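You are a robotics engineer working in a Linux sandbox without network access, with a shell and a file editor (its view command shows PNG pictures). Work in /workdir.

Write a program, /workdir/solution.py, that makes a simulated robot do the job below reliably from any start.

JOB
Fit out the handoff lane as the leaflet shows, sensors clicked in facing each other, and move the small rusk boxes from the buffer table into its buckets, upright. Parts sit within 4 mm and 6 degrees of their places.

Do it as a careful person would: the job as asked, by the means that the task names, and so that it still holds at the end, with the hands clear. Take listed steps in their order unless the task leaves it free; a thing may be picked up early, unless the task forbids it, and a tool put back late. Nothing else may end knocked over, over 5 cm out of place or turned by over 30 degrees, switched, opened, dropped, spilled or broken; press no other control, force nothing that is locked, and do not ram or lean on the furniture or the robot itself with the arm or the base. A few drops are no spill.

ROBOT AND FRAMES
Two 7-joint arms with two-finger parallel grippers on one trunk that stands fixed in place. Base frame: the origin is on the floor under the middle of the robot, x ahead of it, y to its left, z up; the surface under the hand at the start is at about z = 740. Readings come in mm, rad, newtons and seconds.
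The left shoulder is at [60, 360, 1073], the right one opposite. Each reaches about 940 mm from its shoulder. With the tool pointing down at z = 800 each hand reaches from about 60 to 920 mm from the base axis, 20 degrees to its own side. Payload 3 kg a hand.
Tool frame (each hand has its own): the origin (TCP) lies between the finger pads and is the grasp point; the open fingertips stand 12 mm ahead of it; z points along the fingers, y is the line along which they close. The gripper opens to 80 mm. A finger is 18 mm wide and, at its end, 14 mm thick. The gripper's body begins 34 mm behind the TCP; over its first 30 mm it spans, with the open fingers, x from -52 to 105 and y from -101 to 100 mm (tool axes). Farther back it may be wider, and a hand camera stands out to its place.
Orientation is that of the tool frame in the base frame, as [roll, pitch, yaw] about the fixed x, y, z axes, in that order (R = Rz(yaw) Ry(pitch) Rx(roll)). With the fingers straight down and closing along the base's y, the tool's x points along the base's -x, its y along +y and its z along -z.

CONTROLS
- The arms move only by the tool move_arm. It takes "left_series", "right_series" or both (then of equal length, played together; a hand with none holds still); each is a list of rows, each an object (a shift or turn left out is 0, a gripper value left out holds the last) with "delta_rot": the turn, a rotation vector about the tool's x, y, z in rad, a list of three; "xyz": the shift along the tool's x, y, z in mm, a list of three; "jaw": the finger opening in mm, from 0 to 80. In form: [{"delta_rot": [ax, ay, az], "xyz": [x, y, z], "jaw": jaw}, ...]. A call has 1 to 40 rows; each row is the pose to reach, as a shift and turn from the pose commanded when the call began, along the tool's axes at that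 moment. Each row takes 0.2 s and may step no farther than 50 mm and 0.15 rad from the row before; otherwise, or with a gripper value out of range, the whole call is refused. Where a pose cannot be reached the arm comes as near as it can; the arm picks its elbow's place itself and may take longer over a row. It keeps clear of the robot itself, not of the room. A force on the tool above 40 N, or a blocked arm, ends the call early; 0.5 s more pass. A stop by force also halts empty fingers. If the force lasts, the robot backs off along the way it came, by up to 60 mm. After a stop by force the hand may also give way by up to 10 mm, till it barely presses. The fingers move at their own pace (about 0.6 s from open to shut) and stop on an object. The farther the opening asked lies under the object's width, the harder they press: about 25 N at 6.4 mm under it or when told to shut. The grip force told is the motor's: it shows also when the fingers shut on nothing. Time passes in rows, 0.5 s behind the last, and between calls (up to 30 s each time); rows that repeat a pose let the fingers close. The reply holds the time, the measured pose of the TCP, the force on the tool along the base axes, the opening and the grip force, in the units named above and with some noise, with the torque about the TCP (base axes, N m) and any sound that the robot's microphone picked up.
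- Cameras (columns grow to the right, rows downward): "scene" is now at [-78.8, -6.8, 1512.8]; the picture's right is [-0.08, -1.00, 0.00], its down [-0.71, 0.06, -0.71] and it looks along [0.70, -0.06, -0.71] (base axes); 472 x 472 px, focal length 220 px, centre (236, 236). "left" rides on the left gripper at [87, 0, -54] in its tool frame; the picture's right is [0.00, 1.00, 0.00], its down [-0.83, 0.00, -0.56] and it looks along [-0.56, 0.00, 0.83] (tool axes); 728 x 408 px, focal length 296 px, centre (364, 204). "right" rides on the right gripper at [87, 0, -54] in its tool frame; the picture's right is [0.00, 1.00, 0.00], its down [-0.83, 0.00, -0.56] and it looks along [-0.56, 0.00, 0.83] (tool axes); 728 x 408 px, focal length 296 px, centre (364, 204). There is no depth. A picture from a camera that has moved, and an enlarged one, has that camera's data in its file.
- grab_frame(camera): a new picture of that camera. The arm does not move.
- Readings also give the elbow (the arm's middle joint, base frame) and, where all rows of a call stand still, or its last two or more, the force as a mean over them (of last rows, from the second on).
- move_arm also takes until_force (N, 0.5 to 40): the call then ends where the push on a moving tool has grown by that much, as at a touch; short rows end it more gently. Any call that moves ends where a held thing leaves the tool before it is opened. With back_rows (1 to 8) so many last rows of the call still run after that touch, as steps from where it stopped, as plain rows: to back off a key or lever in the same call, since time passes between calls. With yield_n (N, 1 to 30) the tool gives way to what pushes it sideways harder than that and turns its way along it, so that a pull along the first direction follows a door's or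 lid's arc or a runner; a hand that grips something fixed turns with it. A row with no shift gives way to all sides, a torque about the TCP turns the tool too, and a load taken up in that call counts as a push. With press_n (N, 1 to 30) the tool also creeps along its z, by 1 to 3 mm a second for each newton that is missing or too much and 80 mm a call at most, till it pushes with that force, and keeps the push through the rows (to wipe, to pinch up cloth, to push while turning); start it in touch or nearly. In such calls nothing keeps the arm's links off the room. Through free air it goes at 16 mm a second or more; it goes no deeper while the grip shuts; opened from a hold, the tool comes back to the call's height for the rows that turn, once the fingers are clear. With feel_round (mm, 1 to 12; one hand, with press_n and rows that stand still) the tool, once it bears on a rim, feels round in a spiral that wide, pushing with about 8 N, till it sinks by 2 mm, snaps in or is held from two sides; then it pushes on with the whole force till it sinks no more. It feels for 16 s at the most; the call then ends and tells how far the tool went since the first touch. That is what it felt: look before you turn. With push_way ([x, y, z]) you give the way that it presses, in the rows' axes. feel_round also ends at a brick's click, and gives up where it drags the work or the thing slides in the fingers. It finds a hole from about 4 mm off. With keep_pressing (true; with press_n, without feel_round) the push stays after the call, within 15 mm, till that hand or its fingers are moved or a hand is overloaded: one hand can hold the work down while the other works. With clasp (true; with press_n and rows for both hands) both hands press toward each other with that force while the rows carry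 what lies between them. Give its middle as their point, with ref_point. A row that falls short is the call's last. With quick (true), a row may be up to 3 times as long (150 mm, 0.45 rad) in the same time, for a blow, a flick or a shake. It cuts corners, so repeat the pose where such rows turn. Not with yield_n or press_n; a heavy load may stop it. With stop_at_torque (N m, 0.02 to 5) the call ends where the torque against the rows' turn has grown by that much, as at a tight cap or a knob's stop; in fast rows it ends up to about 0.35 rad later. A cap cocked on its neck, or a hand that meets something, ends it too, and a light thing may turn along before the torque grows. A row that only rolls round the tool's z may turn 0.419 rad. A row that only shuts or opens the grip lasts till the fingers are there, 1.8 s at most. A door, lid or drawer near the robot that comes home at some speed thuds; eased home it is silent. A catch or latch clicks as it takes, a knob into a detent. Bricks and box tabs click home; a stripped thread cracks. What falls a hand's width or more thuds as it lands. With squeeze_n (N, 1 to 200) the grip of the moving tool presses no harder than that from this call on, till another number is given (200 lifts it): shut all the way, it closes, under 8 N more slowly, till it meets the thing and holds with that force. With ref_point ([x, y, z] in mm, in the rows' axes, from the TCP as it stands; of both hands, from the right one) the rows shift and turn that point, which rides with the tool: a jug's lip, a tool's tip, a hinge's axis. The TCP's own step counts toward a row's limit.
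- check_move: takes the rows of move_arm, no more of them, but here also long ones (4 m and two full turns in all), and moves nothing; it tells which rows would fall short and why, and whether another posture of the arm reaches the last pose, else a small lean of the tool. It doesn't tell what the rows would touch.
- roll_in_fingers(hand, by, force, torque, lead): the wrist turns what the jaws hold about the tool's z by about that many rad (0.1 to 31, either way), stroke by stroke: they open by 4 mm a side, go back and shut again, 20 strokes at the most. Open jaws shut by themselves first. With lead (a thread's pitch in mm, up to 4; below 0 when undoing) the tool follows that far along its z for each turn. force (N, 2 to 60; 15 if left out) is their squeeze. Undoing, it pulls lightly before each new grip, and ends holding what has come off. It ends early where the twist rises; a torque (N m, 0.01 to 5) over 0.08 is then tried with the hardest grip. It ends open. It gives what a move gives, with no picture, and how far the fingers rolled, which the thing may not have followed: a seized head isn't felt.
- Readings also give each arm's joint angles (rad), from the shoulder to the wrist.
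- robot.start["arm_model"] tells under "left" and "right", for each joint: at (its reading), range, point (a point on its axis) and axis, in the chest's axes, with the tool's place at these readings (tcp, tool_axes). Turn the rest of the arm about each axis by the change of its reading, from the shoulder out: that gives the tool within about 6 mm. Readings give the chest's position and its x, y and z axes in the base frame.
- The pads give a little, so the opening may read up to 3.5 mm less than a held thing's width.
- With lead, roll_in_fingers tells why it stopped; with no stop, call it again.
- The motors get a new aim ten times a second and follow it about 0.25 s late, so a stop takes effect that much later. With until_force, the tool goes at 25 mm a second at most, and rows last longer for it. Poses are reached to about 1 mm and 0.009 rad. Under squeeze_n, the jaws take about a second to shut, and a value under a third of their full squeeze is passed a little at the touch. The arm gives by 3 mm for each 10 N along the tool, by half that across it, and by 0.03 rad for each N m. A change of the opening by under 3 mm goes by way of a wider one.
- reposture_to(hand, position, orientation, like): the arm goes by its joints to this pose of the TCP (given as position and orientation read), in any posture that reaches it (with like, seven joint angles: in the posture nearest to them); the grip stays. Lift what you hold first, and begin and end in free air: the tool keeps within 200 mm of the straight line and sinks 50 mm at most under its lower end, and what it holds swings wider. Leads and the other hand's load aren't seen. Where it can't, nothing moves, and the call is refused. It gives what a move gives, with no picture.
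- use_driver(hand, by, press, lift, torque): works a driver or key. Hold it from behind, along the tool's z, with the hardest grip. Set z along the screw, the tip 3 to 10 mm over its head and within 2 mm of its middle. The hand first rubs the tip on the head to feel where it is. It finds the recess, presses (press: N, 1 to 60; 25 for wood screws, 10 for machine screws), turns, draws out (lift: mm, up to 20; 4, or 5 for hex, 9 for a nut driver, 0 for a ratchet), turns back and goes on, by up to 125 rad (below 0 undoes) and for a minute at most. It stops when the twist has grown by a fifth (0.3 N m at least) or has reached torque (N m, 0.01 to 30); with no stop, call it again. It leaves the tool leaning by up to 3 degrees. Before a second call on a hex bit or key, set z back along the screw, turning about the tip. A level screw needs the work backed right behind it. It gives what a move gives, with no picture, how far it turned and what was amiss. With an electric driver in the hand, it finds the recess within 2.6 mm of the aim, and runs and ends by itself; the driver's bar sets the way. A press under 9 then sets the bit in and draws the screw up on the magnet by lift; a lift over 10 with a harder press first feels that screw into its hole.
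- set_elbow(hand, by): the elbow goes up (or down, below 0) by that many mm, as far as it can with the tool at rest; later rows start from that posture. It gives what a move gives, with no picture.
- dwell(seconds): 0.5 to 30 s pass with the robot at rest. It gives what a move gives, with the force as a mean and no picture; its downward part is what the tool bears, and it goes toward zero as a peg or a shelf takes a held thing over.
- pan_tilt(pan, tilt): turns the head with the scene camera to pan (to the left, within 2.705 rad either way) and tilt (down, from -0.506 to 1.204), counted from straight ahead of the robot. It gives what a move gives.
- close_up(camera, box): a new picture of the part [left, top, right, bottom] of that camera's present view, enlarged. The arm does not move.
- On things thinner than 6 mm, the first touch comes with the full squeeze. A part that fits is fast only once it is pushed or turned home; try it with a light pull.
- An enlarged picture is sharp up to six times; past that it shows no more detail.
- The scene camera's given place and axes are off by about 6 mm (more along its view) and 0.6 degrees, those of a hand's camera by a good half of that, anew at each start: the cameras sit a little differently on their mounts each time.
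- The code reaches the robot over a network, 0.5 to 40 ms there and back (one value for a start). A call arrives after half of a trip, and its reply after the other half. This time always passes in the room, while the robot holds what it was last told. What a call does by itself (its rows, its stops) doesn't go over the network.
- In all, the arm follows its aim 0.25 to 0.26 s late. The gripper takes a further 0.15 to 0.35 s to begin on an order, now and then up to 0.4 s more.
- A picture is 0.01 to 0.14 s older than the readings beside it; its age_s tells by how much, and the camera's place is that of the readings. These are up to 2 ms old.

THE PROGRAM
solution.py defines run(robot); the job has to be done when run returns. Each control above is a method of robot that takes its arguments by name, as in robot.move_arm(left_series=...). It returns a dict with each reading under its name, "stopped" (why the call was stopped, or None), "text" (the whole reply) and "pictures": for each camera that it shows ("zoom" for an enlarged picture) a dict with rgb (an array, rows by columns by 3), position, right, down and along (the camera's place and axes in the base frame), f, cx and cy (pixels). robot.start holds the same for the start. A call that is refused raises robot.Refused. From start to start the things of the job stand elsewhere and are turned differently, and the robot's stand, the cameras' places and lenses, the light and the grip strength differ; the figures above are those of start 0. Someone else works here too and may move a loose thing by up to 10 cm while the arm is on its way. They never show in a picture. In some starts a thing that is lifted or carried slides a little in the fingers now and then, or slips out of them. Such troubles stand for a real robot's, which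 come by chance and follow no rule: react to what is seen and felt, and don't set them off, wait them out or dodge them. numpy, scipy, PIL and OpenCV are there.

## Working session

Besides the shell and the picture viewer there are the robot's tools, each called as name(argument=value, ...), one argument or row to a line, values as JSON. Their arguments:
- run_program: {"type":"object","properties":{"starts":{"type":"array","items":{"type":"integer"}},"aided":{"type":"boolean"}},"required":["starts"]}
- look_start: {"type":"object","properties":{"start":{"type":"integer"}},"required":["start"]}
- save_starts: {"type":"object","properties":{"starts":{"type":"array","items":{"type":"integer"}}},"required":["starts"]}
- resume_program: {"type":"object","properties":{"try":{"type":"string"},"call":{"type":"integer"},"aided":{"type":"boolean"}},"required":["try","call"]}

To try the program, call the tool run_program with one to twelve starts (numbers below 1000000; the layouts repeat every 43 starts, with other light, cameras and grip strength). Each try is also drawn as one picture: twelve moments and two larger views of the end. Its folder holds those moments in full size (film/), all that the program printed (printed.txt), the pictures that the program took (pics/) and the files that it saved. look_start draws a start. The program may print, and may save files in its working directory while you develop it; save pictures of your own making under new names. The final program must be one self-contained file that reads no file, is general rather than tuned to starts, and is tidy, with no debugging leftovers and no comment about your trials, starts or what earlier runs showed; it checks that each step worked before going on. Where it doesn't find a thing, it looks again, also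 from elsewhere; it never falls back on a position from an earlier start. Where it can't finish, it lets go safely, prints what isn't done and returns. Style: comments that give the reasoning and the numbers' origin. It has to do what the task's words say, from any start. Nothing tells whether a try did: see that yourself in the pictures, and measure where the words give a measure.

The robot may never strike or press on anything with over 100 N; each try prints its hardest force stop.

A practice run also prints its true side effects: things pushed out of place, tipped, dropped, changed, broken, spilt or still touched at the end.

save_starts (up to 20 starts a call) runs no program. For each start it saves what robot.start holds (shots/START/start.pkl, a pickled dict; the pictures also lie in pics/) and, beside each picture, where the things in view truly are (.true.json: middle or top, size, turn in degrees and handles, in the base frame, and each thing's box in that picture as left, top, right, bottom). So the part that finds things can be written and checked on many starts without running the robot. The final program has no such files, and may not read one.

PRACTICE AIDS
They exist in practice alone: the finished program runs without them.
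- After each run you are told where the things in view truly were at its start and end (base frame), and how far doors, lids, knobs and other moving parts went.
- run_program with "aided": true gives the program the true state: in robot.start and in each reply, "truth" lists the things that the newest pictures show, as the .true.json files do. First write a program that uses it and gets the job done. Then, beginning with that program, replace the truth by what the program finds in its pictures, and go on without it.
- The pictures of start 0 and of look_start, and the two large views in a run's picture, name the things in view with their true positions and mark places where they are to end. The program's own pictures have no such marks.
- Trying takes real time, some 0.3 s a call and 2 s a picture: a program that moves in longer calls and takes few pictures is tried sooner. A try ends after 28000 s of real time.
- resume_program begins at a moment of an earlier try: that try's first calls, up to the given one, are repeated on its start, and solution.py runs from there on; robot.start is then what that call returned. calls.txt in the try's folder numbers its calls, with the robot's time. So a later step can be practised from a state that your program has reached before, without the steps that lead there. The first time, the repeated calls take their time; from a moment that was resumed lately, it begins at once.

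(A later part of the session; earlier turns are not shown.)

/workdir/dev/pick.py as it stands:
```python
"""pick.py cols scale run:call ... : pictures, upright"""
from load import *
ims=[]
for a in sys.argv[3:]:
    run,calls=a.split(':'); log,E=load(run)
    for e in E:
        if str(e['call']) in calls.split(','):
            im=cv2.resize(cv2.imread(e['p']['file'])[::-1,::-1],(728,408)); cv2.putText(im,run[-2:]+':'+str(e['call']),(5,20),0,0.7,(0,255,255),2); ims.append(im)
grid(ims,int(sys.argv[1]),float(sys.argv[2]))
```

run_program(
  starts=[219,352,303,389,266,312,480,474,397,218,304,473],
)

```text
start 219: the program ran to its end; ended at 882 s after 506 calls; force stops 0; side effects: none; picture: runs/031_start219/film.png
truly, at the start (base frame, mm): lane bucket middle [483.0, -256.0, 756.0], turned 35.0 degrees; lane bucket middle [781.0, -555.0, 756.0], turned 177.0 degrees; lane bucket middle [704.0, -194.0, 756.0], turned -23.0 degrees; lane bucket middle [884.0, -256.0, 756.0], turned -68.0 degrees; guide rail middle [495.0, -366.0, 750.0], turned -98.0 degrees; guide rail middle [695.0, -430.0, 750.0], turned -89.0 degrees; small rusk box middle [819.0, 322.0, 817.0], turned 101.0 degrees; small rusk box middle [577.0, 389.0, 817.0], turned 83.0 degrees; small rusk box middle [689.0, 398.0, 817.0], turned -99.0 degrees; small rusk box middle [670.0, 223.0, 817.0], turned -95.0 degrees; small rusk box middle [833.0, 395.0, 817.0], turned -170.0 degrees; small rusk box middle [765.0, 237.0, 817.0], turned -95.0 degrees; small rusk box middle [668.0, 326.0, 817.0], turned -105.0 degrees; small rusk box middle [742.0, 305.0, 817.0], turned 32.0 degrees; small rusk box middle [581.0, 300.0, 817.0], turned -90.0 degrees; small rusk box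 middle [756.0, 392.0, 817.0], turned -87.0 degrees
truly, at the end (base frame, mm): lane bucket middle [676.0, 0.0, 796.0], turned 90.0 degrees; lane bucket middle [754.0, 0.0, 796.0], turned -90.0 degrees; lane bucket middle [832.0, 1.0, 796.0], turned -90.0 degrees; lane bucket middle [598.0, 1.0, 796.0], turned -90.0 degrees; guide rail middle [715.0, -87.0, 824.0], turned -90.0 degrees; guide rail middle [715.0, 87.0, 824.0], turned -90.0 degrees; small rusk box middle [754.0, -41.0, 828.0], turned 90.0 degrees; small rusk box middle [598.0, 0.0, 828.0], turned -90.0 degrees; small rusk box middle [677.0, 41.0, 828.0], turned -90.0 degrees; small rusk box middle [833.0, -40.0, 828.0], turned -90.0 degrees; small rusk box middle [833.0, 1.0, 828.0], turned -90.0 degrees; small rusk box middle [677.0, -41.0, 828.0], turned -90.0 degrees; small rusk box middle [753.0, 1.0, 828.0], turned 90.0 degrees; small rusk box middle [753.0, 41.0, 828.0], turned 90.0 degrees; small rusk box middle [598.0, 42.0, 828.0], turned -90.0 degrees; small rusk box middle [832.0, 42.0, 828.0], turned 90.0 degrees
The lane is fitted out and filled.
cpu 41 wall 691

start 352: the program ran to its end; ended at 928 s after 539 calls; force stops 0; side effects: none; picture: runs/031_start352/film.png
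truly, at the start (base frame, mm): lane bucket middle [446.0, -212.0, 756.0], turned -42.0 degrees; lane bucket middle [608.0, -210.0, 756.0], turned 100.0 degrees; lane bucket middle [715.0, -168.0, 756.0], turned -82.0 degrees; lane bucket middle [823.0, -234.0, 756.0], turned -66.0 degrees; guide rail middle [463.0, -375.0, 750.0], turned 94.0 degrees; guide rail middle [732.0, -391.0, 750.0], turned -175.0 degrees; small rusk box middle [771.0, 295.0, 817.0], turned 10.0 degrees; small rusk box middle [550.0, 382.0, 817.0], turned -13.0 degrees; small rusk box middle [617.0, 401.0, 817.0], turned -95.0 degrees; small rusk box middle [620.0, 222.0, 817.0], turned -84.0 degrees; small rusk box middle [785.0, 364.0, 817.0], turned -88.0 degrees; small rusk box middle [722.0, 221.0, 817.0], turned -93.0 degrees; small rusk box middle [619.0, 341.0, 817.0], turned -92.0 degrees; small rusk box middle [694.0, 293.0, 817.0], turned -18.0 degrees; small rusk box middle [554.0, 303.0, 817.0], turned -90.0 degrees; small rusk box middle [701.0, 363.0, 817.0], turned 91.0 degrees
truly, at the end (base frame, mm): lane bucket middle [782.0, 0.0, 796.0], turned 90.0 degrees; lane bucket middle [548.0, 1.0, 796.0], turned -90.0 degrees; lane bucket middle [626.0, 0.0, 796.0], turned -90.0 degrees; lane bucket middle [704.0, 1.0, 796.0], turned -91.0 degrees; guide rail middle [665.0, -87.0, 824.0], turned 90.0 degrees; guide rail middle [665.0, 87.0, 824.0], turned 90.0 degrees; small rusk box middle [704.0, -40.0, 828.0], turned 90.0 degrees; small rusk box middle [549.0, 1.0, 828.0], turned -90.0 degrees; small rusk box middle [549.0, -41.0, 828.0], turned -90.0 degrees; small rusk box middle [782.0, -41.0, 828.0], turned 90.0 degrees; small rusk box middle [625.0, -1.0, 828.0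], turned -90.0 degrees; small rusk box middle [705.0, 42.0, 828.0], turned -91.0 degrees; small rusk box middle [704.0, 1.0, 828.0], turned -90.0 degrees; small rusk box middle [627.0, -41.0, 828.0], turned -90.0 degrees; small rusk box middle [548.0, 42.0, 828.0], turned 90.0 degrees; small rusk box middle [625.0, 41.0, 828.0], turned 89.0 degrees
The lane is fitted out and filled.
cpu 56 wall 742

start 303: the program ran to its end; ended at 789 s after 463 calls; force stops 0; side effects: none; picture: runs/031_start303/film.png
truly, at the start (base frame, mm): lane bucket middle [514.0, -278.0, 756.0], turned -39.0 degrees; lane bucket middle [642.0, -295.0, 756.0], turned -84.0 degrees; lane bucket middle [739.0, -308.0, 756.0], turned -89.0 degrees; lane bucket middle [819.0, -310.0, 756.0], turned -95.0 degrees; guide rail middle [556.0, -416.0, 750.0], turned -93.0 degrees; guide rail middle [605.0, -556.0, 750.0], turned 46.0 degrees; small rusk box middle [785.0, 273.0, 817.0], turned -67.0 degrees; small rusk box middle [555.0, 338.0, 817.0], turned 124.0 degrees; small rusk box middle [634.0, 362.0, 817.0], turned 178.0 degrees; small rusk box middle [637.0, 171.0, 817.0], turned -95.0 degrees; small rusk box middle [771.0, 358.0, 817.0], turned 89.0 degrees; small rusk box middle [712.0, 191.0, 817.0], turned -137.0 degrees; small rusk box middle [632.0, 269.0, 817.0], turned 68.0 degrees; small rusk box middle [711.0, 281.0, 817.0], turned -81.0 degrees; small rusk box middle [527.0, 259.0, 817.0], turned -91.0 degrees; small rusk box middle [706.0, 342.0, 817.0], turned -87.0 degrees
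truly, at the end (base frame, mm): lane bucket middle [626.0, -49.0, 796.0], turned -90.0 degrees; lane bucket middle [548.0, -49.0, 796.0], turned 90.0 degrees; lane bucket middle [782.0, -49.0, 796.0], turned 90.0 degrees; lane bucket middle [704.0, -49.0, 796.0], turned -90.0 degrees; guide rail middle [665.0, -137.0, 824.0], turned -90.0 degrees; guide rail middle [665.0, 38.0, 824.0], turned 90.0 degrees; small rusk box middle [626.0, -49.0, 828.0], turned -90.0 degrees; small rusk box middle [626.0, -91.0, 828.0], turned 90.0 degrees; small rusk box middle [781.0, -8.0, 828.0], turned -90.0 degrees; small rusk box middle [781.0, -90.0, 828.0], turned -89.0 degrees; small rusk box middle [548.0, -8.0, 828.0], turned 90.0 degrees; small rusk box middle [705.0, -49.0, 828.0], turned 90.0 degrees; small rusk box middle [704.0, -8.0, 828.0], turned 90.0 degrees; small rusk box middle [548.0, -50.0, 828.0], turned -89.0 degrees; small rusk box middle [705.0, -89.0, 828.0], turned -90.0 degrees; small rusk box middle [548.0, -90.0, 828.0], turned -90.0 degrees
The lane is fitted out and filled.
cpu 38 wall 635

start 389: the program ran to its end; ended at 851 s after 498 calls; force stops 0; side effects: none; picture: runs/031_start389/film.png
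truly, at the start (base frame, mm): lane bucket middle [514.0, -278.0, 756.0], turned -39.0 degrees; lane bucket middle [642.0, -296.0, 756.0], turned -84.0 degrees; lane bucket middle [738.0, -308.0, 756.0], turned -89.0 degrees; lane bucket middle [819.0, -311.0, 756.0], turned -95.0 degrees; guide rail middle [556.0, -416.0, 750.0], turned -93.0 degrees; guide rail middle [604.0, -557.0, 750.0], turned 46.0 degrees; small rusk box middle [785.0, 272.0, 817.0], turned -67.0 degrees; small rusk box middle [556.0, 338.0, 817.0], turned 124.0 degrees; small rusk box middle [635.0, 362.0, 817.0], turned 178.0 degrees; small rusk box middle [637.0, 171.0, 817.0], turned -95.0 degrees; small rusk box middle [772.0, 357.0, 817.0], turned 89.0 degrees; small rusk box middle [712.0, 191.0, 817.0], turned -137.0 degrees; small rusk box middle [632.0, 268.0, 817.0], turned 68.0 degrees; small rusk box middle [711.0, 280.0, 817.0], turned -81.0 degrees; small rusk box middle [527.0, 259.0, 817.0], turned -91.0 degrees; small rusk box middle [706.0, 342.0, 817.0], turned -87.0 degrees
truly, at the end (base frame, mm): lane bucket middle [626.0, -50.0, 796.0], turned -90.0 degrees; lane bucket middle [548.0, -50.0, 796.0], turned 90.0 degrees; lane bucket middle [782.0, -50.0, 796.0], turned 90.0 degrees; lane bucket middle [704.0, -50.0, 796.0], turned -90.0 degrees; guide rail middle [665.0, -137.0, 824.0], turned -90.0 degrees; guide rail middle [665.0, 37.0, 824.0], turned 90.0 degrees; small rusk box middle [626.0, -50.0, 828.0], turned -90.0 degrees; small rusk box middle [625.0, -91.0, 828.0], turned 90.0 degrees; small rusk box middle [782.0, -9.0, 828.0], turned -91.0 degrees; small rusk box middle [783.0, -91.0, 828.0], turned -90.0 degrees; small rusk box middle [548.0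, -8.0, 828.0], turned 90.0 degrees; small rusk box middle [704.0, -51.0, 828.0], turned 90.0 degrees; small rusk box middle [704.0, -8.0, 828.0], turned 90.0 degrees; small rusk box middle [547.0, -50.0, 828.0], turned -90.0 degrees; small rusk box middle [704.0, -91.0, 828.0], turned -90.0 degrees; small rusk box middle [547.0, -90.0, 828.0], turned -90.0 degrees
The lane is fitted out and filled.
cpu 47 wall 702

start 266: the program ran to its end; ended at 888 s after 523 calls; force stops 0; side effects: none; picture: runs/031_start266/film.png
truly, at the start (base frame, mm): lane bucket middle [446.0, -212.0, 756.0], turned -42.0 degrees; lane bucket middle [608.0, -210.0, 756.0], turned 100.0 degrees; lane bucket middle [715.0, -168.0, 756.0], turned -82.0 degrees; lane bucket middle [823.0, -234.0, 756.0], turned -66.0 degrees; guide rail middle [462.0, -375.0, 750.0], turned 94.0 degrees; guide rail middle [731.0, -391.0, 750.0], turned -175.0 degrees; small rusk box middle [771.0, 295.0, 817.0], turned 10.0 degrees; small rusk box middle [550.0, 382.0, 817.0], turned -13.0 degrees; small rusk box middle [617.0, 400.0, 817.0], turned -95.0 degrees; small rusk box middle [620.0, 222.0, 817.0], turned -84.0 degrees; small rusk box middle [785.0, 363.0, 817.0], turned -88.0 degrees; small rusk box middle [722.0, 221.0, 817.0], turned -93.0 degrees; small rusk box middle [620.0, 340.0, 817.0], turned -93.0 degrees; small rusk box middle [695.0, 293.0, 817.0], turned -18.0 degrees; small rusk box middle [554.0, 302.0, 817.0], turned -90.0 degrees; small rusk box middle [701.0, 363.0, 817.0], turned 91.0 degrees
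truly, at the end (base frame, mm): lane bucket middle [782.0, 0.0, 796.0], turned 90.0 degrees; lane bucket middle [548.0, 0.0, 796.0], turned 90.0 degrees; lane bucket middle [626.0, 0.0, 796.0], turned -90.0 degrees; lane bucket middle [704.0, 0.0, 796.0], turned -90.0 degrees; guide rail middle [665.0, -87.0, 824.0], turned 90.0 degrees; guide rail middle [665.0, 87.0, 824.0], turned 90.0 degrees; small rusk box middle [703.0, -42.0, 828.0], turned 90.0 degrees; small rusk box middle [547.0, 0.0, 828.0], turned -90.0 degrees; small rusk box middle [548.0, -41.0, 828.0], turned -90.0 degrees; small rusk box middle [783.0, -41.0, 828.0], turned -90.0 degrees; small rusk box middle [627.0, -1.0, 828.0], turned -90.0 degrees; small rusk box middle [704.0, 41.0, 828.0], turned -90.0 degrees; small rusk box middle [703.0, -1.0, 828.0], turned -90.0 degrees; small rusk box middle [626.0, -41.0, 828.0], turned -90.0 degrees; small rusk box middle [548.0, 42.0, 828.0], turned 90.0 degrees; small rusk box middle [627.0, 41.0, 828.0], turned 90.0 degrees
The lane is fitted out and filled.
cpu 53 wall 717

start 312: the program ran to its end; ended at 895 s after 518 calls; force stops 0; side effects: none; picture: runs/031_start312/film.png
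truly, at the start (base frame, mm): lane bucket middle [438.0, -259.0, 756.0], turned -97.0 degrees; lane bucket middle [597.0, -357.0, 756.0], turned 52.0 degrees; lane bucket middle [706.0, -425.0, 756.0], turned 90.0 degrees; lane bucket middle [805.0, -363.0, 756.0], turned -83.0 degrees; guide rail middle [433.0, -480.0, 750.0], turned -96.0 degrees; guide rail middle [616.0, -625.0, 750.0], turned -124.0 degrees; small rusk box middle [798.0, 207.0, 817.0], turned -81.0 degrees; small rusk box middle [555.0, 289.0, 817.0], turned -98.0 degrees; small rusk box middle [627.0, 278.0, 817.0], turned -87.0 degrees; small rusk box middle [622.0, 120.0, 817.0], turned -95.0 degrees; small rusk box middle [785.0, 283.0, 817.0], turned -94.0 degrees; small rusk box middle [691.0, 145.0, 817.0], turned -98.0 degrees; small rusk box middle [616.0, 202.0, 817.0], turned -164.0 degrees; small rusk box middle [726.0, 204.0, 817.0], turned -88.0 degrees; small rusk box middle [535.0, 206.0, 817.0], turned -85.0 degrees; small rusk box middle [698.0, 309.0, 817.0], turned 12.0 degrees
truly, at the end (base frame, mm): lane bucket middle [704.0, -99.0, 796.0], turned -90.0 degrees; lane bucket middle [782.0, -99.0, 796.0], turned -90.0 degrees; lane bucket middle [626.0, -99.0, 796.0], turned -90.0 degrees; lane bucket middle [548.0, -99.0, 796.0], turned -90.0 degrees; guide rail middle [665.0, -187.0, 824.0], turned -90.0 degrees; guide rail middle [665.0, -13.0, 824.0], turned -90.0 degrees; small rusk box middle [548.0, -58.0, 828.0], turned -90.0 degrees; small rusk box middle [547.0, -99.0, 828.0], turned -90.0 degrees; small rusk box middle [627.0, -58.0, 828.0], turned -90.0 degrees; small rusk box middle [782.0, -140.0, 828.0], turned 90.0 degrees; small rusk box middle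 [705.0, -140.0, 828.0], turned -90.0 degrees; small rusk box middle [704.0, -100.0, 828.0], turned -90.0 degrees; small rusk box middle [705.0, -58.0, 828.0], turned -90.0 degrees; small rusk box middle [626.0, -141.0, 828.0], turned -90.0 degrees; small rusk box middle [626.0, -99.0, 828.0], turned -90.0 degrees; small rusk box middle [549.0, -141.0, 828.0], turned 90.0 degrees
The lane is fitted out and filled.
cpu 55 wall 712

start 480: the program ran to its end; ended at 880 s after 512 calls; force stops 0; side effects: none; picture: runs/031_start480/film.png
truly, at the start (base frame, mm): lane bucket middle [549.0, -82.0, 756.0], turned 159.0 degrees; lane bucket middle [716.0, -134.0, 756.0], turned -112.0 degrees; lane bucket middle [822.0, -112.0, 756.0], turned 97.0 degrees; lane bucket middle [910.0, -137.0, 756.0], turned -92.0 degrees; guide rail middle [666.0, -276.0, 750.0], turned -98.0 degrees; guide rail middle [734.0, -337.0, 750.0], turned -90.0 degrees; small rusk box middle [866.0, 399.0, 817.0], turned -2.0 degrees; small rusk box middle [658.0, 482.0, 817.0], turned -20.0 degrees; small rusk box middle [724.0, 494.0, 817.0], turned -89.0 degrees; small rusk box middle [730.0, 342.0, 817.0], turned 42.0 degrees; small rusk box middle [890.0, 488.0, 817.0], turned -93.0 degrees; small rusk box middle [824.0, 330.0, 817.0], turned -93.0 degrees; small rusk box middle [725.0, 411.0, 817.0], turned -90.0 degrees; small rusk box middle [801.0, 445.0, 817.0], turned -82.0 degrees; small rusk box middle [646.0, 410.0, 817.0], turned -112.0 degrees; small rusk box middle [799.0, 522.0, 817.0], turned -29.0 degrees
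truly, at the end (base frame, mm): lane bucket middle [882.0, 101.0, 796.0], turned 90.0 degrees; lane bucket middle [804.0, 100.0, 796.0], turned -90.0 degrees; lane bucket middle [726.0, 101.0, 796.0], turned 90.0 degrees; lane bucket middle [648.0, 100.0, 796.0], turned -90.0 degrees; guide rail middle [765.0, 187.0, 824.0], turned 90.0 degrees; guide rail middle [765.0, 13.0, 824.0], turned 90.0 degrees; small rusk box middle [649.0, 141.0, 828.0], turned -90.0 degrees; small rusk box middle [803.0, 99.0, 828.0], turned -90.0 degrees; small rusk box middle [883.0, 60.0, 828.0], turned 90.0 degrees; small rusk box middle [727.0, 142.0, 828.0], turned 90.0 degrees; small rusk box middle [883.0, 101.0, 828.0], turned -90.0 degrees; small rusk box middle [727.0, 60.0, 828.0], turned -90.0 degrees; small rusk box middle [649.0, 100.0, 828.0], turned -90.0 degrees; small rusk box middle [804.0, 141.0, 828.0], turned -90.0 degrees; small rusk box middle [727.0, 100.0, 828.0], turned 90.0 degrees; small rusk box middle [882.0, 142.0, 828.0], turned -90.0 degrees
The lane is fitted out and filled.
cpu 43 wall 691

start 474: the program ran to its end; ended at 1059 s after 609 calls; force stops 0; side effects: none; picture: runs/031_start474/film.png
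truly, at the start (base frame, mm): lane bucket middle [570.0, -132.0, 756.0], turned -84.0 degrees; lane bucket middle [426.0, 1.0, 756.0], turned -82.0 degrees; lane bucket middle [726.0, -188.0, 756.0], turned -90.0 degrees; lane bucket middle [827.0, -151.0, 756.0], turned -81.0 degrees; guide rail middle [536.0, -252.0, 750.0], turned -96.0 degrees; guide rail middle [594.0, -403.0, 750.0], turned -91.0 degrees; small rusk box middle [797.0, 397.0, 817.0], turned -87.0 degrees; small rusk box middle [543.0, 492.0, 817.0], turned -76.0 degrees; small rusk box middle [616.0, 474.0, 817.0], turned -84.0 degrees; small rusk box middle [639.0, 347.0, 817.0], turned -85.0 degrees; small rusk box middle [787.0, 495.0, 817.0], turned -87.0 degrees; small rusk box middle [706.0, 327.0, 817.0], turned -87.0 degrees; small rusk box middle [618.0, 409.0, 817.0], turned -99.0 degrees; small rusk box middle [719.0, 428.0, 817.0], turned 177.0 degrees; small rusk box middle [531.0, 421.0, 817.0], turned -82.0 degrees; small rusk box middle [698.0, 491.0, 817.0], turned -82.0 degrees
truly, at the end (base frame, mm): lane bucket middle [782.0, 100.0, 796.0], turned -90.0 degrees; lane bucket middle [548.0, 100.0, 796.0], turned -90.0 degrees; lane bucket middle [626.0, 100.0, 796.0], turned -90.0 degrees; lane bucket middle [704.0, 100.0, 796.0], turned -90.0 degrees; guide rail middle [665.0, 187.0, 824.0], turned 90.0 degrees; guide rail middle [665.0, 13.0, 824.0], turned -90.0 degrees; small rusk box middle [626.0, 100.0, 828.0], turned -90.0 degrees; small rusk box middle [625.0, 59.0, 828.0], turned -90.0 degrees; small rusk box middle [627.0, 142.0, 828.0], turned 90.0 degrees; small rusk box middle [783.0, 142.0, 828.0], turned 90.0 degrees; small rusk box middle [782.0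, 101.0, 828.0], turned -90.0 degrees; small rusk box middle [705.0, 142.0, 828.0], turned -90.0 degrees; small rusk box middle [618.0, 409.0, 817.0], turned -99.0 degrees; small rusk box middle [705.0, 100.0, 828.0], turned 90.0 degrees; small rusk box middle [531.0, 421.0, 817.0], turned -82.0 degrees; small rusk box middle [783.0, 59.0, 828.0], turned -90.0 degrees
Not done: right box of row 4, left box of row 4, middle box of row 4
cpu 128 wall 887

start 397: the program ran to its end; ended at 885 s after 505 calls; force stops 0; side effects: none; picture: runs/031_start397/film.png
truly, at the start (base frame, mm): lane bucket middle [548.0, -310.0, 756.0], turned -161.0 degrees; lane bucket middle [689.0, -322.0, 756.0], turned 96.0 degrees; lane bucket middle [786.0, -296.0, 756.0], turned -87.0 degrees; lane bucket middle [874.0, -309.0, 756.0], turned -94.0 degrees; guide rail middle [638.0, -430.0, 750.0], turned -87.0 degrees; guide rail middle [712.0, -496.0, 750.0], turned -91.0 degrees; small rusk box middle [848.0, 236.0, 817.0], turned -96.0 degrees; small rusk box middle [600.0, 339.0, 817.0], turned -45.0 degrees; small rusk box middle [679.0, 351.0, 817.0], turned 122.0 degrees; small rusk box middle [664.0, 198.0, 817.0], turned -132.0 degrees; small rusk box middle [844.0, 312.0, 817.0], turned -94.0 degrees; small rusk box middle [754.0, 179.0, 817.0], turned -69.0 degrees; small rusk box middle [673.0, 274.0, 817.0], turned -93.0 degrees; small rusk box middle [771.0, 276.0, 817.0], turned -95.0 degrees; small rusk box middle [578.0, 253.0, 817.0], turned 18.0 degrees; small rusk box middle [760.0, 337.0, 817.0], turned -91.0 degrees
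truly, at the end (base frame, mm): lane bucket middle [598.0, -50.0, 796.0], turned -90.0 degrees; lane bucket middle [676.0, -50.0, 796.0], turned -90.0 degrees; lane bucket middle [754.0, -50.0, 796.0], turned -90.0 degrees; lane bucket middle [832.0, -50.0, 796.0], turned -90.0 degrees; guide rail middle [715.0, 37.0, 824.0], turned -90.0 degrees; guide rail middle [715.0, -137.0, 824.0], turned -90.0 degrees; small rusk box middle [598.0, -8.0, 828.0], turned 90.0 degrees; small rusk box middle [676.0, -91.0, 828.0], turned -90.0 degrees; small rusk box middle [831.0, -92.0, 828.0], turned -90.0 degrees; small rusk box middle [677.0, -8.0, 828.0], turned -90.0 degrees; small rusk box middle [676.0, -50.0, 828.0], turned 90.0 degrees; small rusk box middle [754.0, -9.0, 828.0], turned -90.0 degrees; small rusk box middle [755.0, -49.0, 828.0], turned -89.0 degrees; small rusk box middle [599.0, -50.0, 828.0], turned -90.0 degrees; small rusk box middle [833.0, -50.0, 828.0], turned -90.0 degrees; small rusk box middle [598.0, -91.0, 828.0], turned -90.0 degrees
The lane is fitted out and filled.
cpu 54 wall 730

start 218: the program ran to its end; ended at 768 s after 462 calls; force stops 0; side effects: none; picture: runs/031_start218/film.png
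truly, at the start (base frame, mm): lane bucket middle [401.0, -64.0, 756.0], turned 117.0 degrees; lane bucket middle [528.0, -219.0, 756.0], turned 169.0 degrees; lane bucket middle [796.0, -201.0, 756.0], turned -75.0 degrees; lane bucket middle [653.0, -98.0, 756.0], turned 179.0 degrees; guide rail middle [557.0, -482.0, 750.0], turned -70.0 degrees; guide rail middle [644.0, -368.0, 750.0], turned -87.0 degrees; small rusk box middle [791.0, 394.0, 817.0], turned 48.0 degrees; small rusk box middle [551.0, 487.0, 817.0], turned -77.0 degrees; small rusk box middle [624.0, 444.0, 817.0], turned -89.0 degrees; small rusk box middle [627.0, 266.0, 817.0], turned -143.0 degrees; small rusk box middle [766.0, 482.0, 817.0], turned -80.0 degrees; small rusk box middle [717.0, 289.0, 817.0], turned -91.0 degrees; small rusk box middle [610.0, 380.0, 817.0], turned -68.0 degrees; small rusk box middle [688.0, 371.0, 817.0], turned -72.0 degrees; small rusk box middle [535.0, 359.0, 817.0], turned -85.0 degrees; small rusk box middle [696.0, 450.0, 817.0], turned -92.0 degrees
truly, at the end (base frame, mm): lane bucket middle [782.0, 50.0, 796.0], turned -90.0 degrees; lane bucket middle [548.0, 50.0, 796.0], turned 90.0 degrees; lane bucket middle [626.0, 50.0, 796.0], turned -90.0 degrees; lane bucket middle [704.0, 50.0, 796.0], turned 90.0 degrees; guide rail middle [665.0, -37.0, 824.0], turned -90.0 degrees; guide rail middle [665.0, 137.0, 824.0], turned 90.0 degrees; small rusk box middle [703.0, 8.0, 828.0], turned 90.0 degrees; small rusk box middle [704.0, 50.0, 828.0], turned -90.0 degrees; small rusk box middle [548.0, 9.0, 828.0], turned 90.0 degrees; small rusk box middle [782.0, 91.0, 828.0], turned -90.0 degrees; small rusk box middle [783.0, 50.0, 828.0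], turned -90.0 degrees; small rusk box middle [703.0, 91.0, 828.0], turned -90.0 degrees; small rusk box middle [547.0, 50.0, 828.0], turned -90.0 degrees; small rusk box middle [627.0, 9.0, 828.0], turned -90.0 degrees; small rusk box middle [547.0, 92.0, 828.0], turned -90.0 degrees; small rusk box middle [625.0, 92.0, 828.0], turned -90.0 degrees
The lane is fitted out and filled.
cpu 35 wall 607

start 304: the program ran to its end; ended at 836 s after 498 calls; force stops 0; side effects: none; picture: runs/031_start304/film.png
truly, at the start (base frame, mm): lane bucket middle [401.0, -64.0, 756.0], turned 117.0 degrees; lane bucket middle [528.0, -219.0, 756.0], turned 169.0 degrees; lane bucket middle [796.0, -201.0, 756.0], turned -75.0 degrees; lane bucket middle [653.0, -98.0, 756.0], turned 179.0 degrees; guide rail middle [557.0, -482.0, 750.0], turned -70.0 degrees; guide rail middle [644.0, -368.0, 750.0], turned -87.0 degrees; small rusk box middle [791.0, 394.0, 817.0], turned 48.0 degrees; small rusk box middle [551.0, 487.0, 817.0], turned -77.0 degrees; small rusk box middle [624.0, 444.0, 817.0], turned -89.0 degrees; small rusk box middle [627.0, 266.0, 817.0], turned -143.0 degrees; small rusk box middle [766.0, 482.0, 817.0], turned -80.0 degrees; small rusk box middle [717.0, 289.0, 817.0], turned -91.0 degrees; small rusk box middle [610.0, 380.0, 817.0], turned -68.0 degrees; small rusk box middle [688.0, 371.0, 817.0], turned -72.0 degrees; small rusk box middle [535.0, 359.0, 817.0], turned -85.0 degrees; small rusk box middle [696.0, 450.0, 817.0], turned -92.0 degrees
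truly, at the end (base frame, mm): lane bucket middle [782.0, 50.0, 796.0], turned -90.0 degrees; lane bucket middle [548.0, 50.0, 796.0], turned 90.0 degrees; lane bucket middle [626.0, 50.0, 796.0], turned -90.0 degrees; lane bucket middle [704.0, 50.0, 796.0], turned 90.0 degrees; guide rail middle [665.0, -37.0, 824.0], turned -90.0 degrees; guide rail middle [665.0, 137.0, 824.0], turned 90.0 degrees; small rusk box middle [704.0, 10.0, 828.0], turned 90.0 degrees; small rusk box middle [626.0, 9.0, 828.0], turned -90.0 degrees; small rusk box middle [547.0, 9.0, 828.0], turned 90.0 degrees; small rusk box middle [782.0, 91.0, 828.0], turned -90.0 degrees; small rusk box middle [783.0, 49.0, 828.0], turned -90.0 degrees; small rusk box middle [705.0, 92.0, 828.0], turned -90.0 degrees; small rusk box middle [547.0, 49.0, 828.0], turned -90.0 degrees; small rusk box middle [704.0, 51.0, 828.0], turned -90.0 degrees; small rusk box middle [548.0, 91.0, 828.0], turned -90.0 degrees; small rusk box middle [625.0, 92.0, 828.0], turned -90.0 degrees
The lane is fitted out and filled.
cpu 42 wall 666

start 473: the program ran to its end; ended at 844 s after 507 calls; force stops 0; side effects: none; picture: runs/031_start473/film.png
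truly, at the start (base frame, mm): lane bucket middle [649.0, -264.0, 756.0], turned 75.0 degrees; lane bucket middle [464.0, -180.0, 756.0], turned 56.0 degrees; lane bucket middle [563.0, -510.0, 756.0], turned -156.0 degrees; lane bucket middle [840.0, -252.0, 756.0], turned 95.0 degrees; guide rail middle [622.0, -387.0, 750.0], turned -93.0 degrees; guide rail middle [645.0, -430.0, 750.0], turned -89.0 degrees; small rusk box middle [782.0, 330.0, 817.0], turned -91.0 degrees; small rusk box middle [532.0, 396.0, 817.0], turned 149.0 degrees; small rusk box middle [609.0, 384.0, 817.0], turned -96.0 degrees; small rusk box middle [631.0, 233.0, 817.0], turned 43.0 degrees; small rusk box middle [776.0, 397.0, 817.0], turned -91.0 degrees; small rusk box middle [707.0, 245.0, 817.0], turned -92.0 degrees; small rusk box middle [628.0, 309.0, 817.0], turned -93.0 degrees; small rusk box middle [706.0, 322.0, 817.0], turned 42.0 degrees; small rusk box middle [538.0, 295.0, 817.0], turned -67.0 degrees; small rusk box middle [706.0, 392.0, 817.0], turned -87.0 degrees
truly, at the end (base frame, mm): lane bucket middle [548.0, 0.0, 796.0], turned 90.0 degrees; lane bucket middle [626.0, 0.0, 796.0], turned 90.0 degrees; lane bucket middle [782.0, 1.0, 796.0], turned 90.0 degrees; lane bucket middle [704.0, 0.0, 796.0], turned 90.0 degrees; guide rail middle [665.0, 88.0, 824.0], turned -90.0 degrees; guide rail middle [665.0, -86.0, 824.0], turned -90.0 degrees; small rusk box middle [705.0, -41.0, 828.0], turned -90.0 degrees; small rusk box middle [548.0, 0.0, 828.0], turned 90.0 degrees; small rusk box middle [783.0, 42.0, 828.0], turned -90.0 degrees; small rusk box middle [547.0, -41.0, 828.0], turned 90.0 degrees; small rusk box middle [627.0, 1.0, 828.0],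 turned -90.0 degrees; small rusk box middle [626.0, -41.0, 828.0], turned -90.0 degrees; small rusk box middle [704.0, 0.0, 828.0], turned -90.0 degrees; small rusk box middle [704.0, 41.0, 828.0], turned 90.0 degrees; small rusk box middle [783.0, 0.0, 828.0], turned 90.0 degrees; small rusk box middle [627.0, 41.0, 828.0], turned -90.0 degrees
The lane is fitted out and filled.
cpu 48 wall 704
```

```bash
cd /workdir; for r in runs/03[01]_*; do echo "$r: $(grep -E 'Setback|review lost|search' $r/trace.txt | cut -c1-90 | tr '\n' '|' | cut -c1-500)"; done; tail -60 runs/031_start474/trace.txt | cut -c1-200
```

```text
runs/030_start176: Setback: the rail has slipped out|[190] ?? search -220 -367 ['rail']|Setback: the right arm fell short (stopped in row 2 (right hand): the held thing left the |[191] ?? search -220 -367 ['rail']|Setback: the eye is not in the fingers as it was|[245] ?? search -289 70 ['eye']|
runs/030_start177:      [304] review lost blue box [ 133.00  404.00  817.00]|Setback: a part is not where it was|[304] ?? search 133 404 ['blue box']|
runs/031_start218: 
runs/031_start219: Setback: the eye is not in the fingers as it was|[208] ?? search -290 69 ['eye']|
runs/031_start266: [71] ?? search 0 -320 ['reflector']|     [146] review lost bucket [ -57.00 -211.00  756.00]|Setback: a part is not where it was|[146] ?? search -57 -211 ['bucket']|
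runs/031_start303: 
runs/031_start304:      [458] review lost red box [-55.00 330.00 818.00]|Setback: a part is not where it was|[458] ?? search -55 330 ['red box']|
runs/031_start312: Setback: the bucket has slipped out|[131] ?? search 27 -291 ['bucket']|     [307] review lost blue box [-130.00  306.00  818.00]|Setback: a part is not where it was|[307] ?? search -130 306 ['blue box']|
runs/031_start352: [71] ?? search 0 -320 ['reflector']|Setback: the fingers met something near the yellow box|[275] ?? search -45 222 ['yellow box']|
runs/031_start389:      [331] review lost red box [-33.00 318.00 818.00]|Setback: a part is not where it was|[331] ?? search -33 318 ['red box']|
runs/031_start397: [75] ?? search 0 320 ['yellow box']|Setback: the red box has slipped out|[369] ?? search -57 59 ['red box']|
runs/031_start473: Setback: the blue box has slipped out|[305] ?? search -125 220 ['blue box']|
runs/031_start474: Setback: the fingers did not close on the rail|[178] ?? search -69 -503 ['rail']|Setback: the reflector has slipped out|[269] ?? search -64 -206 ['reflector']|Setback: the yellow box has slipped out|[460] ?? search 126 228 ['yellow box']|Setback: no grip takes the yellow box to its place|[523] ?? search 199 190 ['yellow box']|Setback: no grip takes the yellow box to its place|[538] ?? search 211 189 ['yellow box']|Setback: no grip takes the yellow box to its place|[555] ?? search 211 189 ['yello
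runs/031_start480: Setback: the eye is not in the fingers as it was|[228] ?? search -290 69 ['eye']|
     [455] fit      yellow box ev 0.84 [ 0.51  0.91 -0.20] [ 0.36 -0.23  3.91]
     [457] {'until_force': 5.0} err [ 0.45  0.57 -2.23] F [ 0.30  0.20 -0.20] jaw 72.3  
     [458] {'squeeze_n': 18.0} err [ 0.00  0.00  0.10] F [-0.30 -0.20 -0.10] jaw 47.2  
     [459] {'until_force': 15.0} err [-0.30  0.20 -0.20] F [-0.80 -0.90  0.40] jaw 46.8  z 800.0
Setback: the yellow box has slipped out
[460] ?? search 126 228 ['yellow box']
     [475] fit      yellow box ev 0.74 [-0.11  0.21  0.02] [-0.17  0.23  1.25]
     [483] examined yellow box  [ 202.00  190.00  762.00] [ 0.97  0.17  0.15]
    [483] ?? yellow box at [ 202.00  190.00  762.00] up [ 0.97  0.17  0.15]
[483] == left box of row 3 left yellow box from [-48.00 374.00 780.00] to [-39.00  42.00 791.00] cost 3.0 w 48 lean 0 [  0.00   0.00  75.00]
     [485] fit      yellow box ev 0.90 [-0.93  0.30 -0.22] [ 0.57  0.16 -0.54]
     [485] fit      red box ev 0.88 [-1.10 -0.61  0.15] [ 0.10 -0.11 -0.57]
     [485] fit      blue box ev 0.91 [-0.45  1.16 -0.21] [-0.24 -0.54 -2.65]
     [487] {'until_force': 5.0} err [-0.04  0.59 -0.07] F [ 0.60 -0.50  0.50] jaw 72.3  
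     [488] {'squeeze_n': 18.0} err [-0.10  0.10  0.00] F [ 0.00 -0.50 -0.70] jaw 46.9  
     [489] {'until_force': 15.0} err [-0.40 -1.30  0.00] F [-0.40  0.80  0.10] jaw 46.9  z 799.9
     [493] fit hand yellow box ev 0.92 [ 0.95  0.18  2.01] [  0.42 -13.74   1.15]
     [493] fit hand yellow box ev 0.87 [ 0.91  0.11  2.07] [ -0.39 -14.32   0.04]
     [495] trim 1 [ 0.00  0.06  0.20] [ 0.25  1.62 -1.66]
     [496] {'until_force': 10.0} err [ 1.00 -0.50  1.80] F [ 0.00  0.00  1.10] jaw 47.0  z 791.8
     [498] {'until_force': 15.0} err [ 0.29  0.30  0.20] F [-0.40  0.20  0.60] jaw 54.6  
     [501] fit      yellow box ev 0.88 [ 0.90  0.07  0.51] [-2.47  1.26 -1.21]
[501] == middle box of row 3 left blue box from [ 132.00  297.00  780.00] to [-39.00   0.00 791.00] cost 2.6 w 48 lean 0 [  0.00   0.00  75.00]
     [505] fit      blue box ev 0.88 [-0.67  0.04 -0.11] [ 0.28  0.58 -2.01]
     [505] fit      yellow box ev 0.47 [-2.48  0.41 -0.20] [-0.28  0.03 17.50]
     [507] {'until_force': 5.0} err [ 0.54  0.44 -1.30] F [-0.00  0.30 -0.10] jaw 71.7  
     [508] {'squeeze_n': 18.0} err [-0.20  0.10  0.20] F [-0.60 -0.60 -0.40] jaw 47.2  
     [509] {'until_force': 15.0} err [ 0.30  0.40  1.30] F [ 0.10  0.60 -0.90] jaw 47.2  z 801.1
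     [513] fit hand blue box ev 0.88 [ 0.29  0.49 -0.37] [ 0.86 -0.50  1.03]
     [513] fit hand blue box ev 0.87 [ 0.47  0.41 -0.32] [ 0.06 -4.81  3.11]
     [517] trim 3 [ 0.22 -0.15 -0.30] [-1.01  3.43  2.90]
     [518] {'until_force': 10.0} err [ 0.20  0.20  1.40] F [-1.50 -0.20  2.90] jaw 47.2  z 791.4
     [520] {'until_force': 15.0} err [-0.68 -0.20  0.10] F [ 0.00 -0.20 -0.90] jaw 54.8  
     [523] fit      blue box ev 0.91 [ 0.16 -0.09  0.16] [-2.40  0.54  1.95]
Setback: no grip takes the yellow box to its place
[523] ?? search 199 190 ['yellow box']
     [538] examined yellow box  [ 211.00  189.00  760.00] [ 1.00  0.09 -0.00]
    [538] ?? yellow box at [ 211.00  189.00  760.00] up [ 1.00  0.09 -0.00]
Setback: no grip takes the yellow box to its place
[538] ?? search 211 189 ['yellow box']
     [555] examined yellow box  [ 211.00  189.00  760.00] [ 1.00  0.09 -0.01]
    [555] ?? yellow box at [ 211.00  189.00  760.00] up [ 1.00  0.09 -0.01]
Setback: no grip takes the yellow box to its place
[555] ?? search 211 189 ['yellow box']
     [571] fit      red box ev 0.70 [-0.53 -0.41  0.17] [ 0.38  0.12  6.12]
     [571] fit      red box ev 0.75 [-0.74  0.30  0.02] [-0.01  0.05  2.41]
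     [576] examined yellow box  [ 211.00  189.00  760.00] [ 1.00  0.09 -0.00]
    [576] ?? yellow box at [ 211.00  189.00  760.00] up [ 1.00  0.09 -0.00]
Setback: no grip takes the yellow box to its place
[576] ?? search 211 189 ['yellow box']
     [592] examined yellow box  [ 211.00  189.00  759.00] [ 1.00  0.09 -0.00]
    [592] ?? yellow box at [ 211.00  189.00  759.00] up [ 1.00  0.09 -0.00]
Setback: no grip takes the yellow box to its place
[592] ?? search 211 189 ['yellow box']
     [603] fit      red box ev 0.75 [ 1.18 -0.31  0.03] [ 0.17  0.31 -5.43]
     [608] examined yellow box  [ 211.00  189.00  759.00] [ 1.00  0.09  0.01]
    [608] ?? yellow box at [ 211.00  189.00  759.00] up [ 1.00  0.09  0.01]
Setback: no grip takes the yellow box to its place
Not done: right box of row 4, left box of row 4, middle box of row 4
cpu 128 wall 887
```

View /workdir/runs/031_start474/film.png

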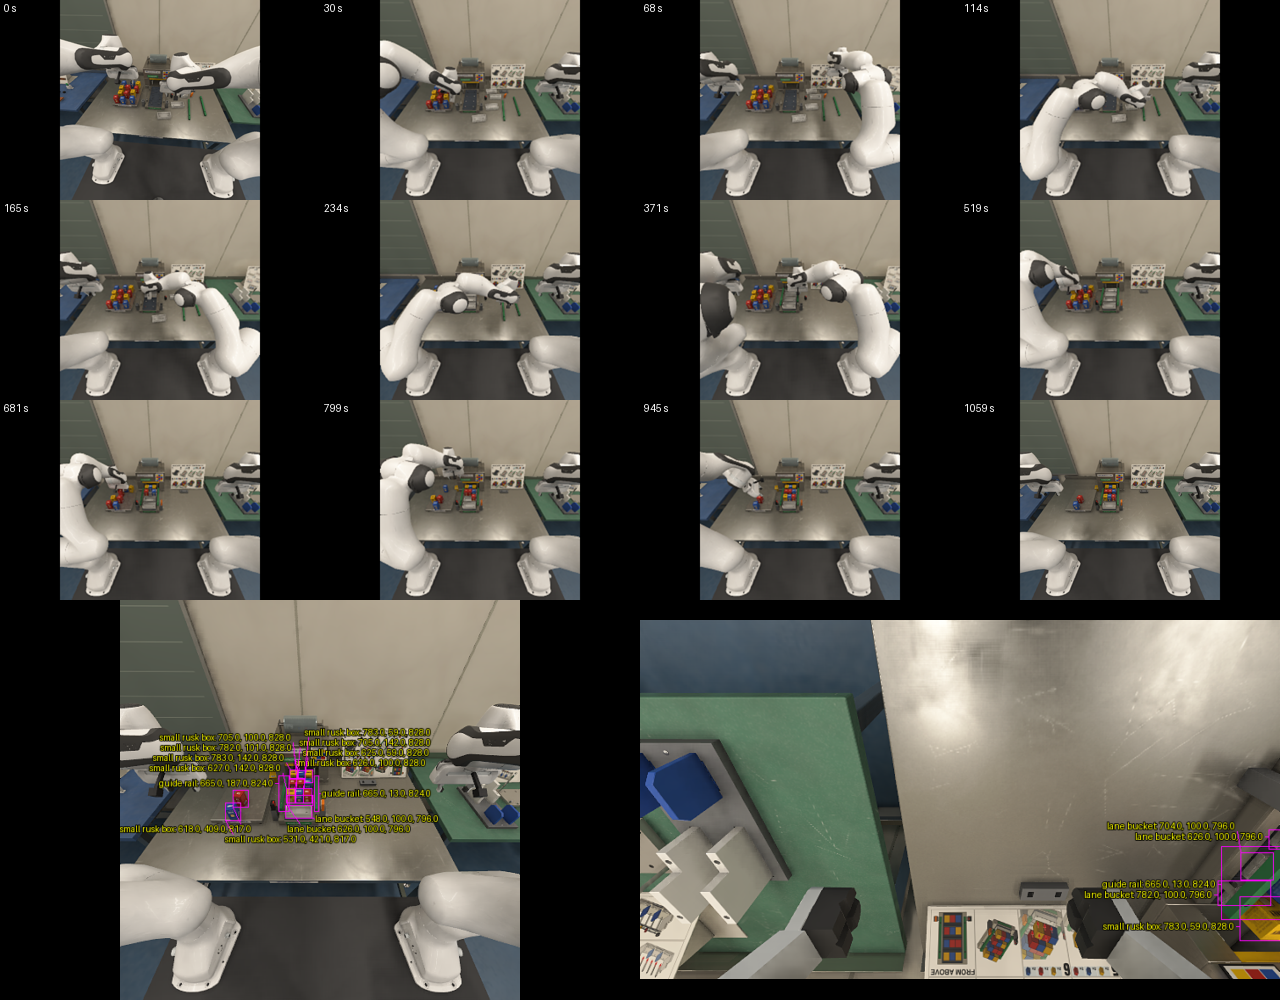

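```bash
cd /workdir && sed -n '524,540p' runs/031_start474/calls.txt | tr '\n' ';'; python dev/pick.py 2 0.85 031_start474:525,527,531,533,536,538
```

```text
524 875.2 s move_arm;525 875.2 s grab_frame;526 877.6 s move_arm;527 877.6 s grab_frame;528 879.5 s move_arm;529 879.5 s grab_frame;530 883.0 s move_arm;531 883.0 s grab_frame;532 885.2 s move_arm;533 885.2 s grab_frame;534 893.9 s move_arm;535 893.9 s close_up;536 895.2 s move_arm;537 898.3 s move_arm;538 898.3 s close_up;539 906.6 s move_arm;540 907.9 s move_arm;
```

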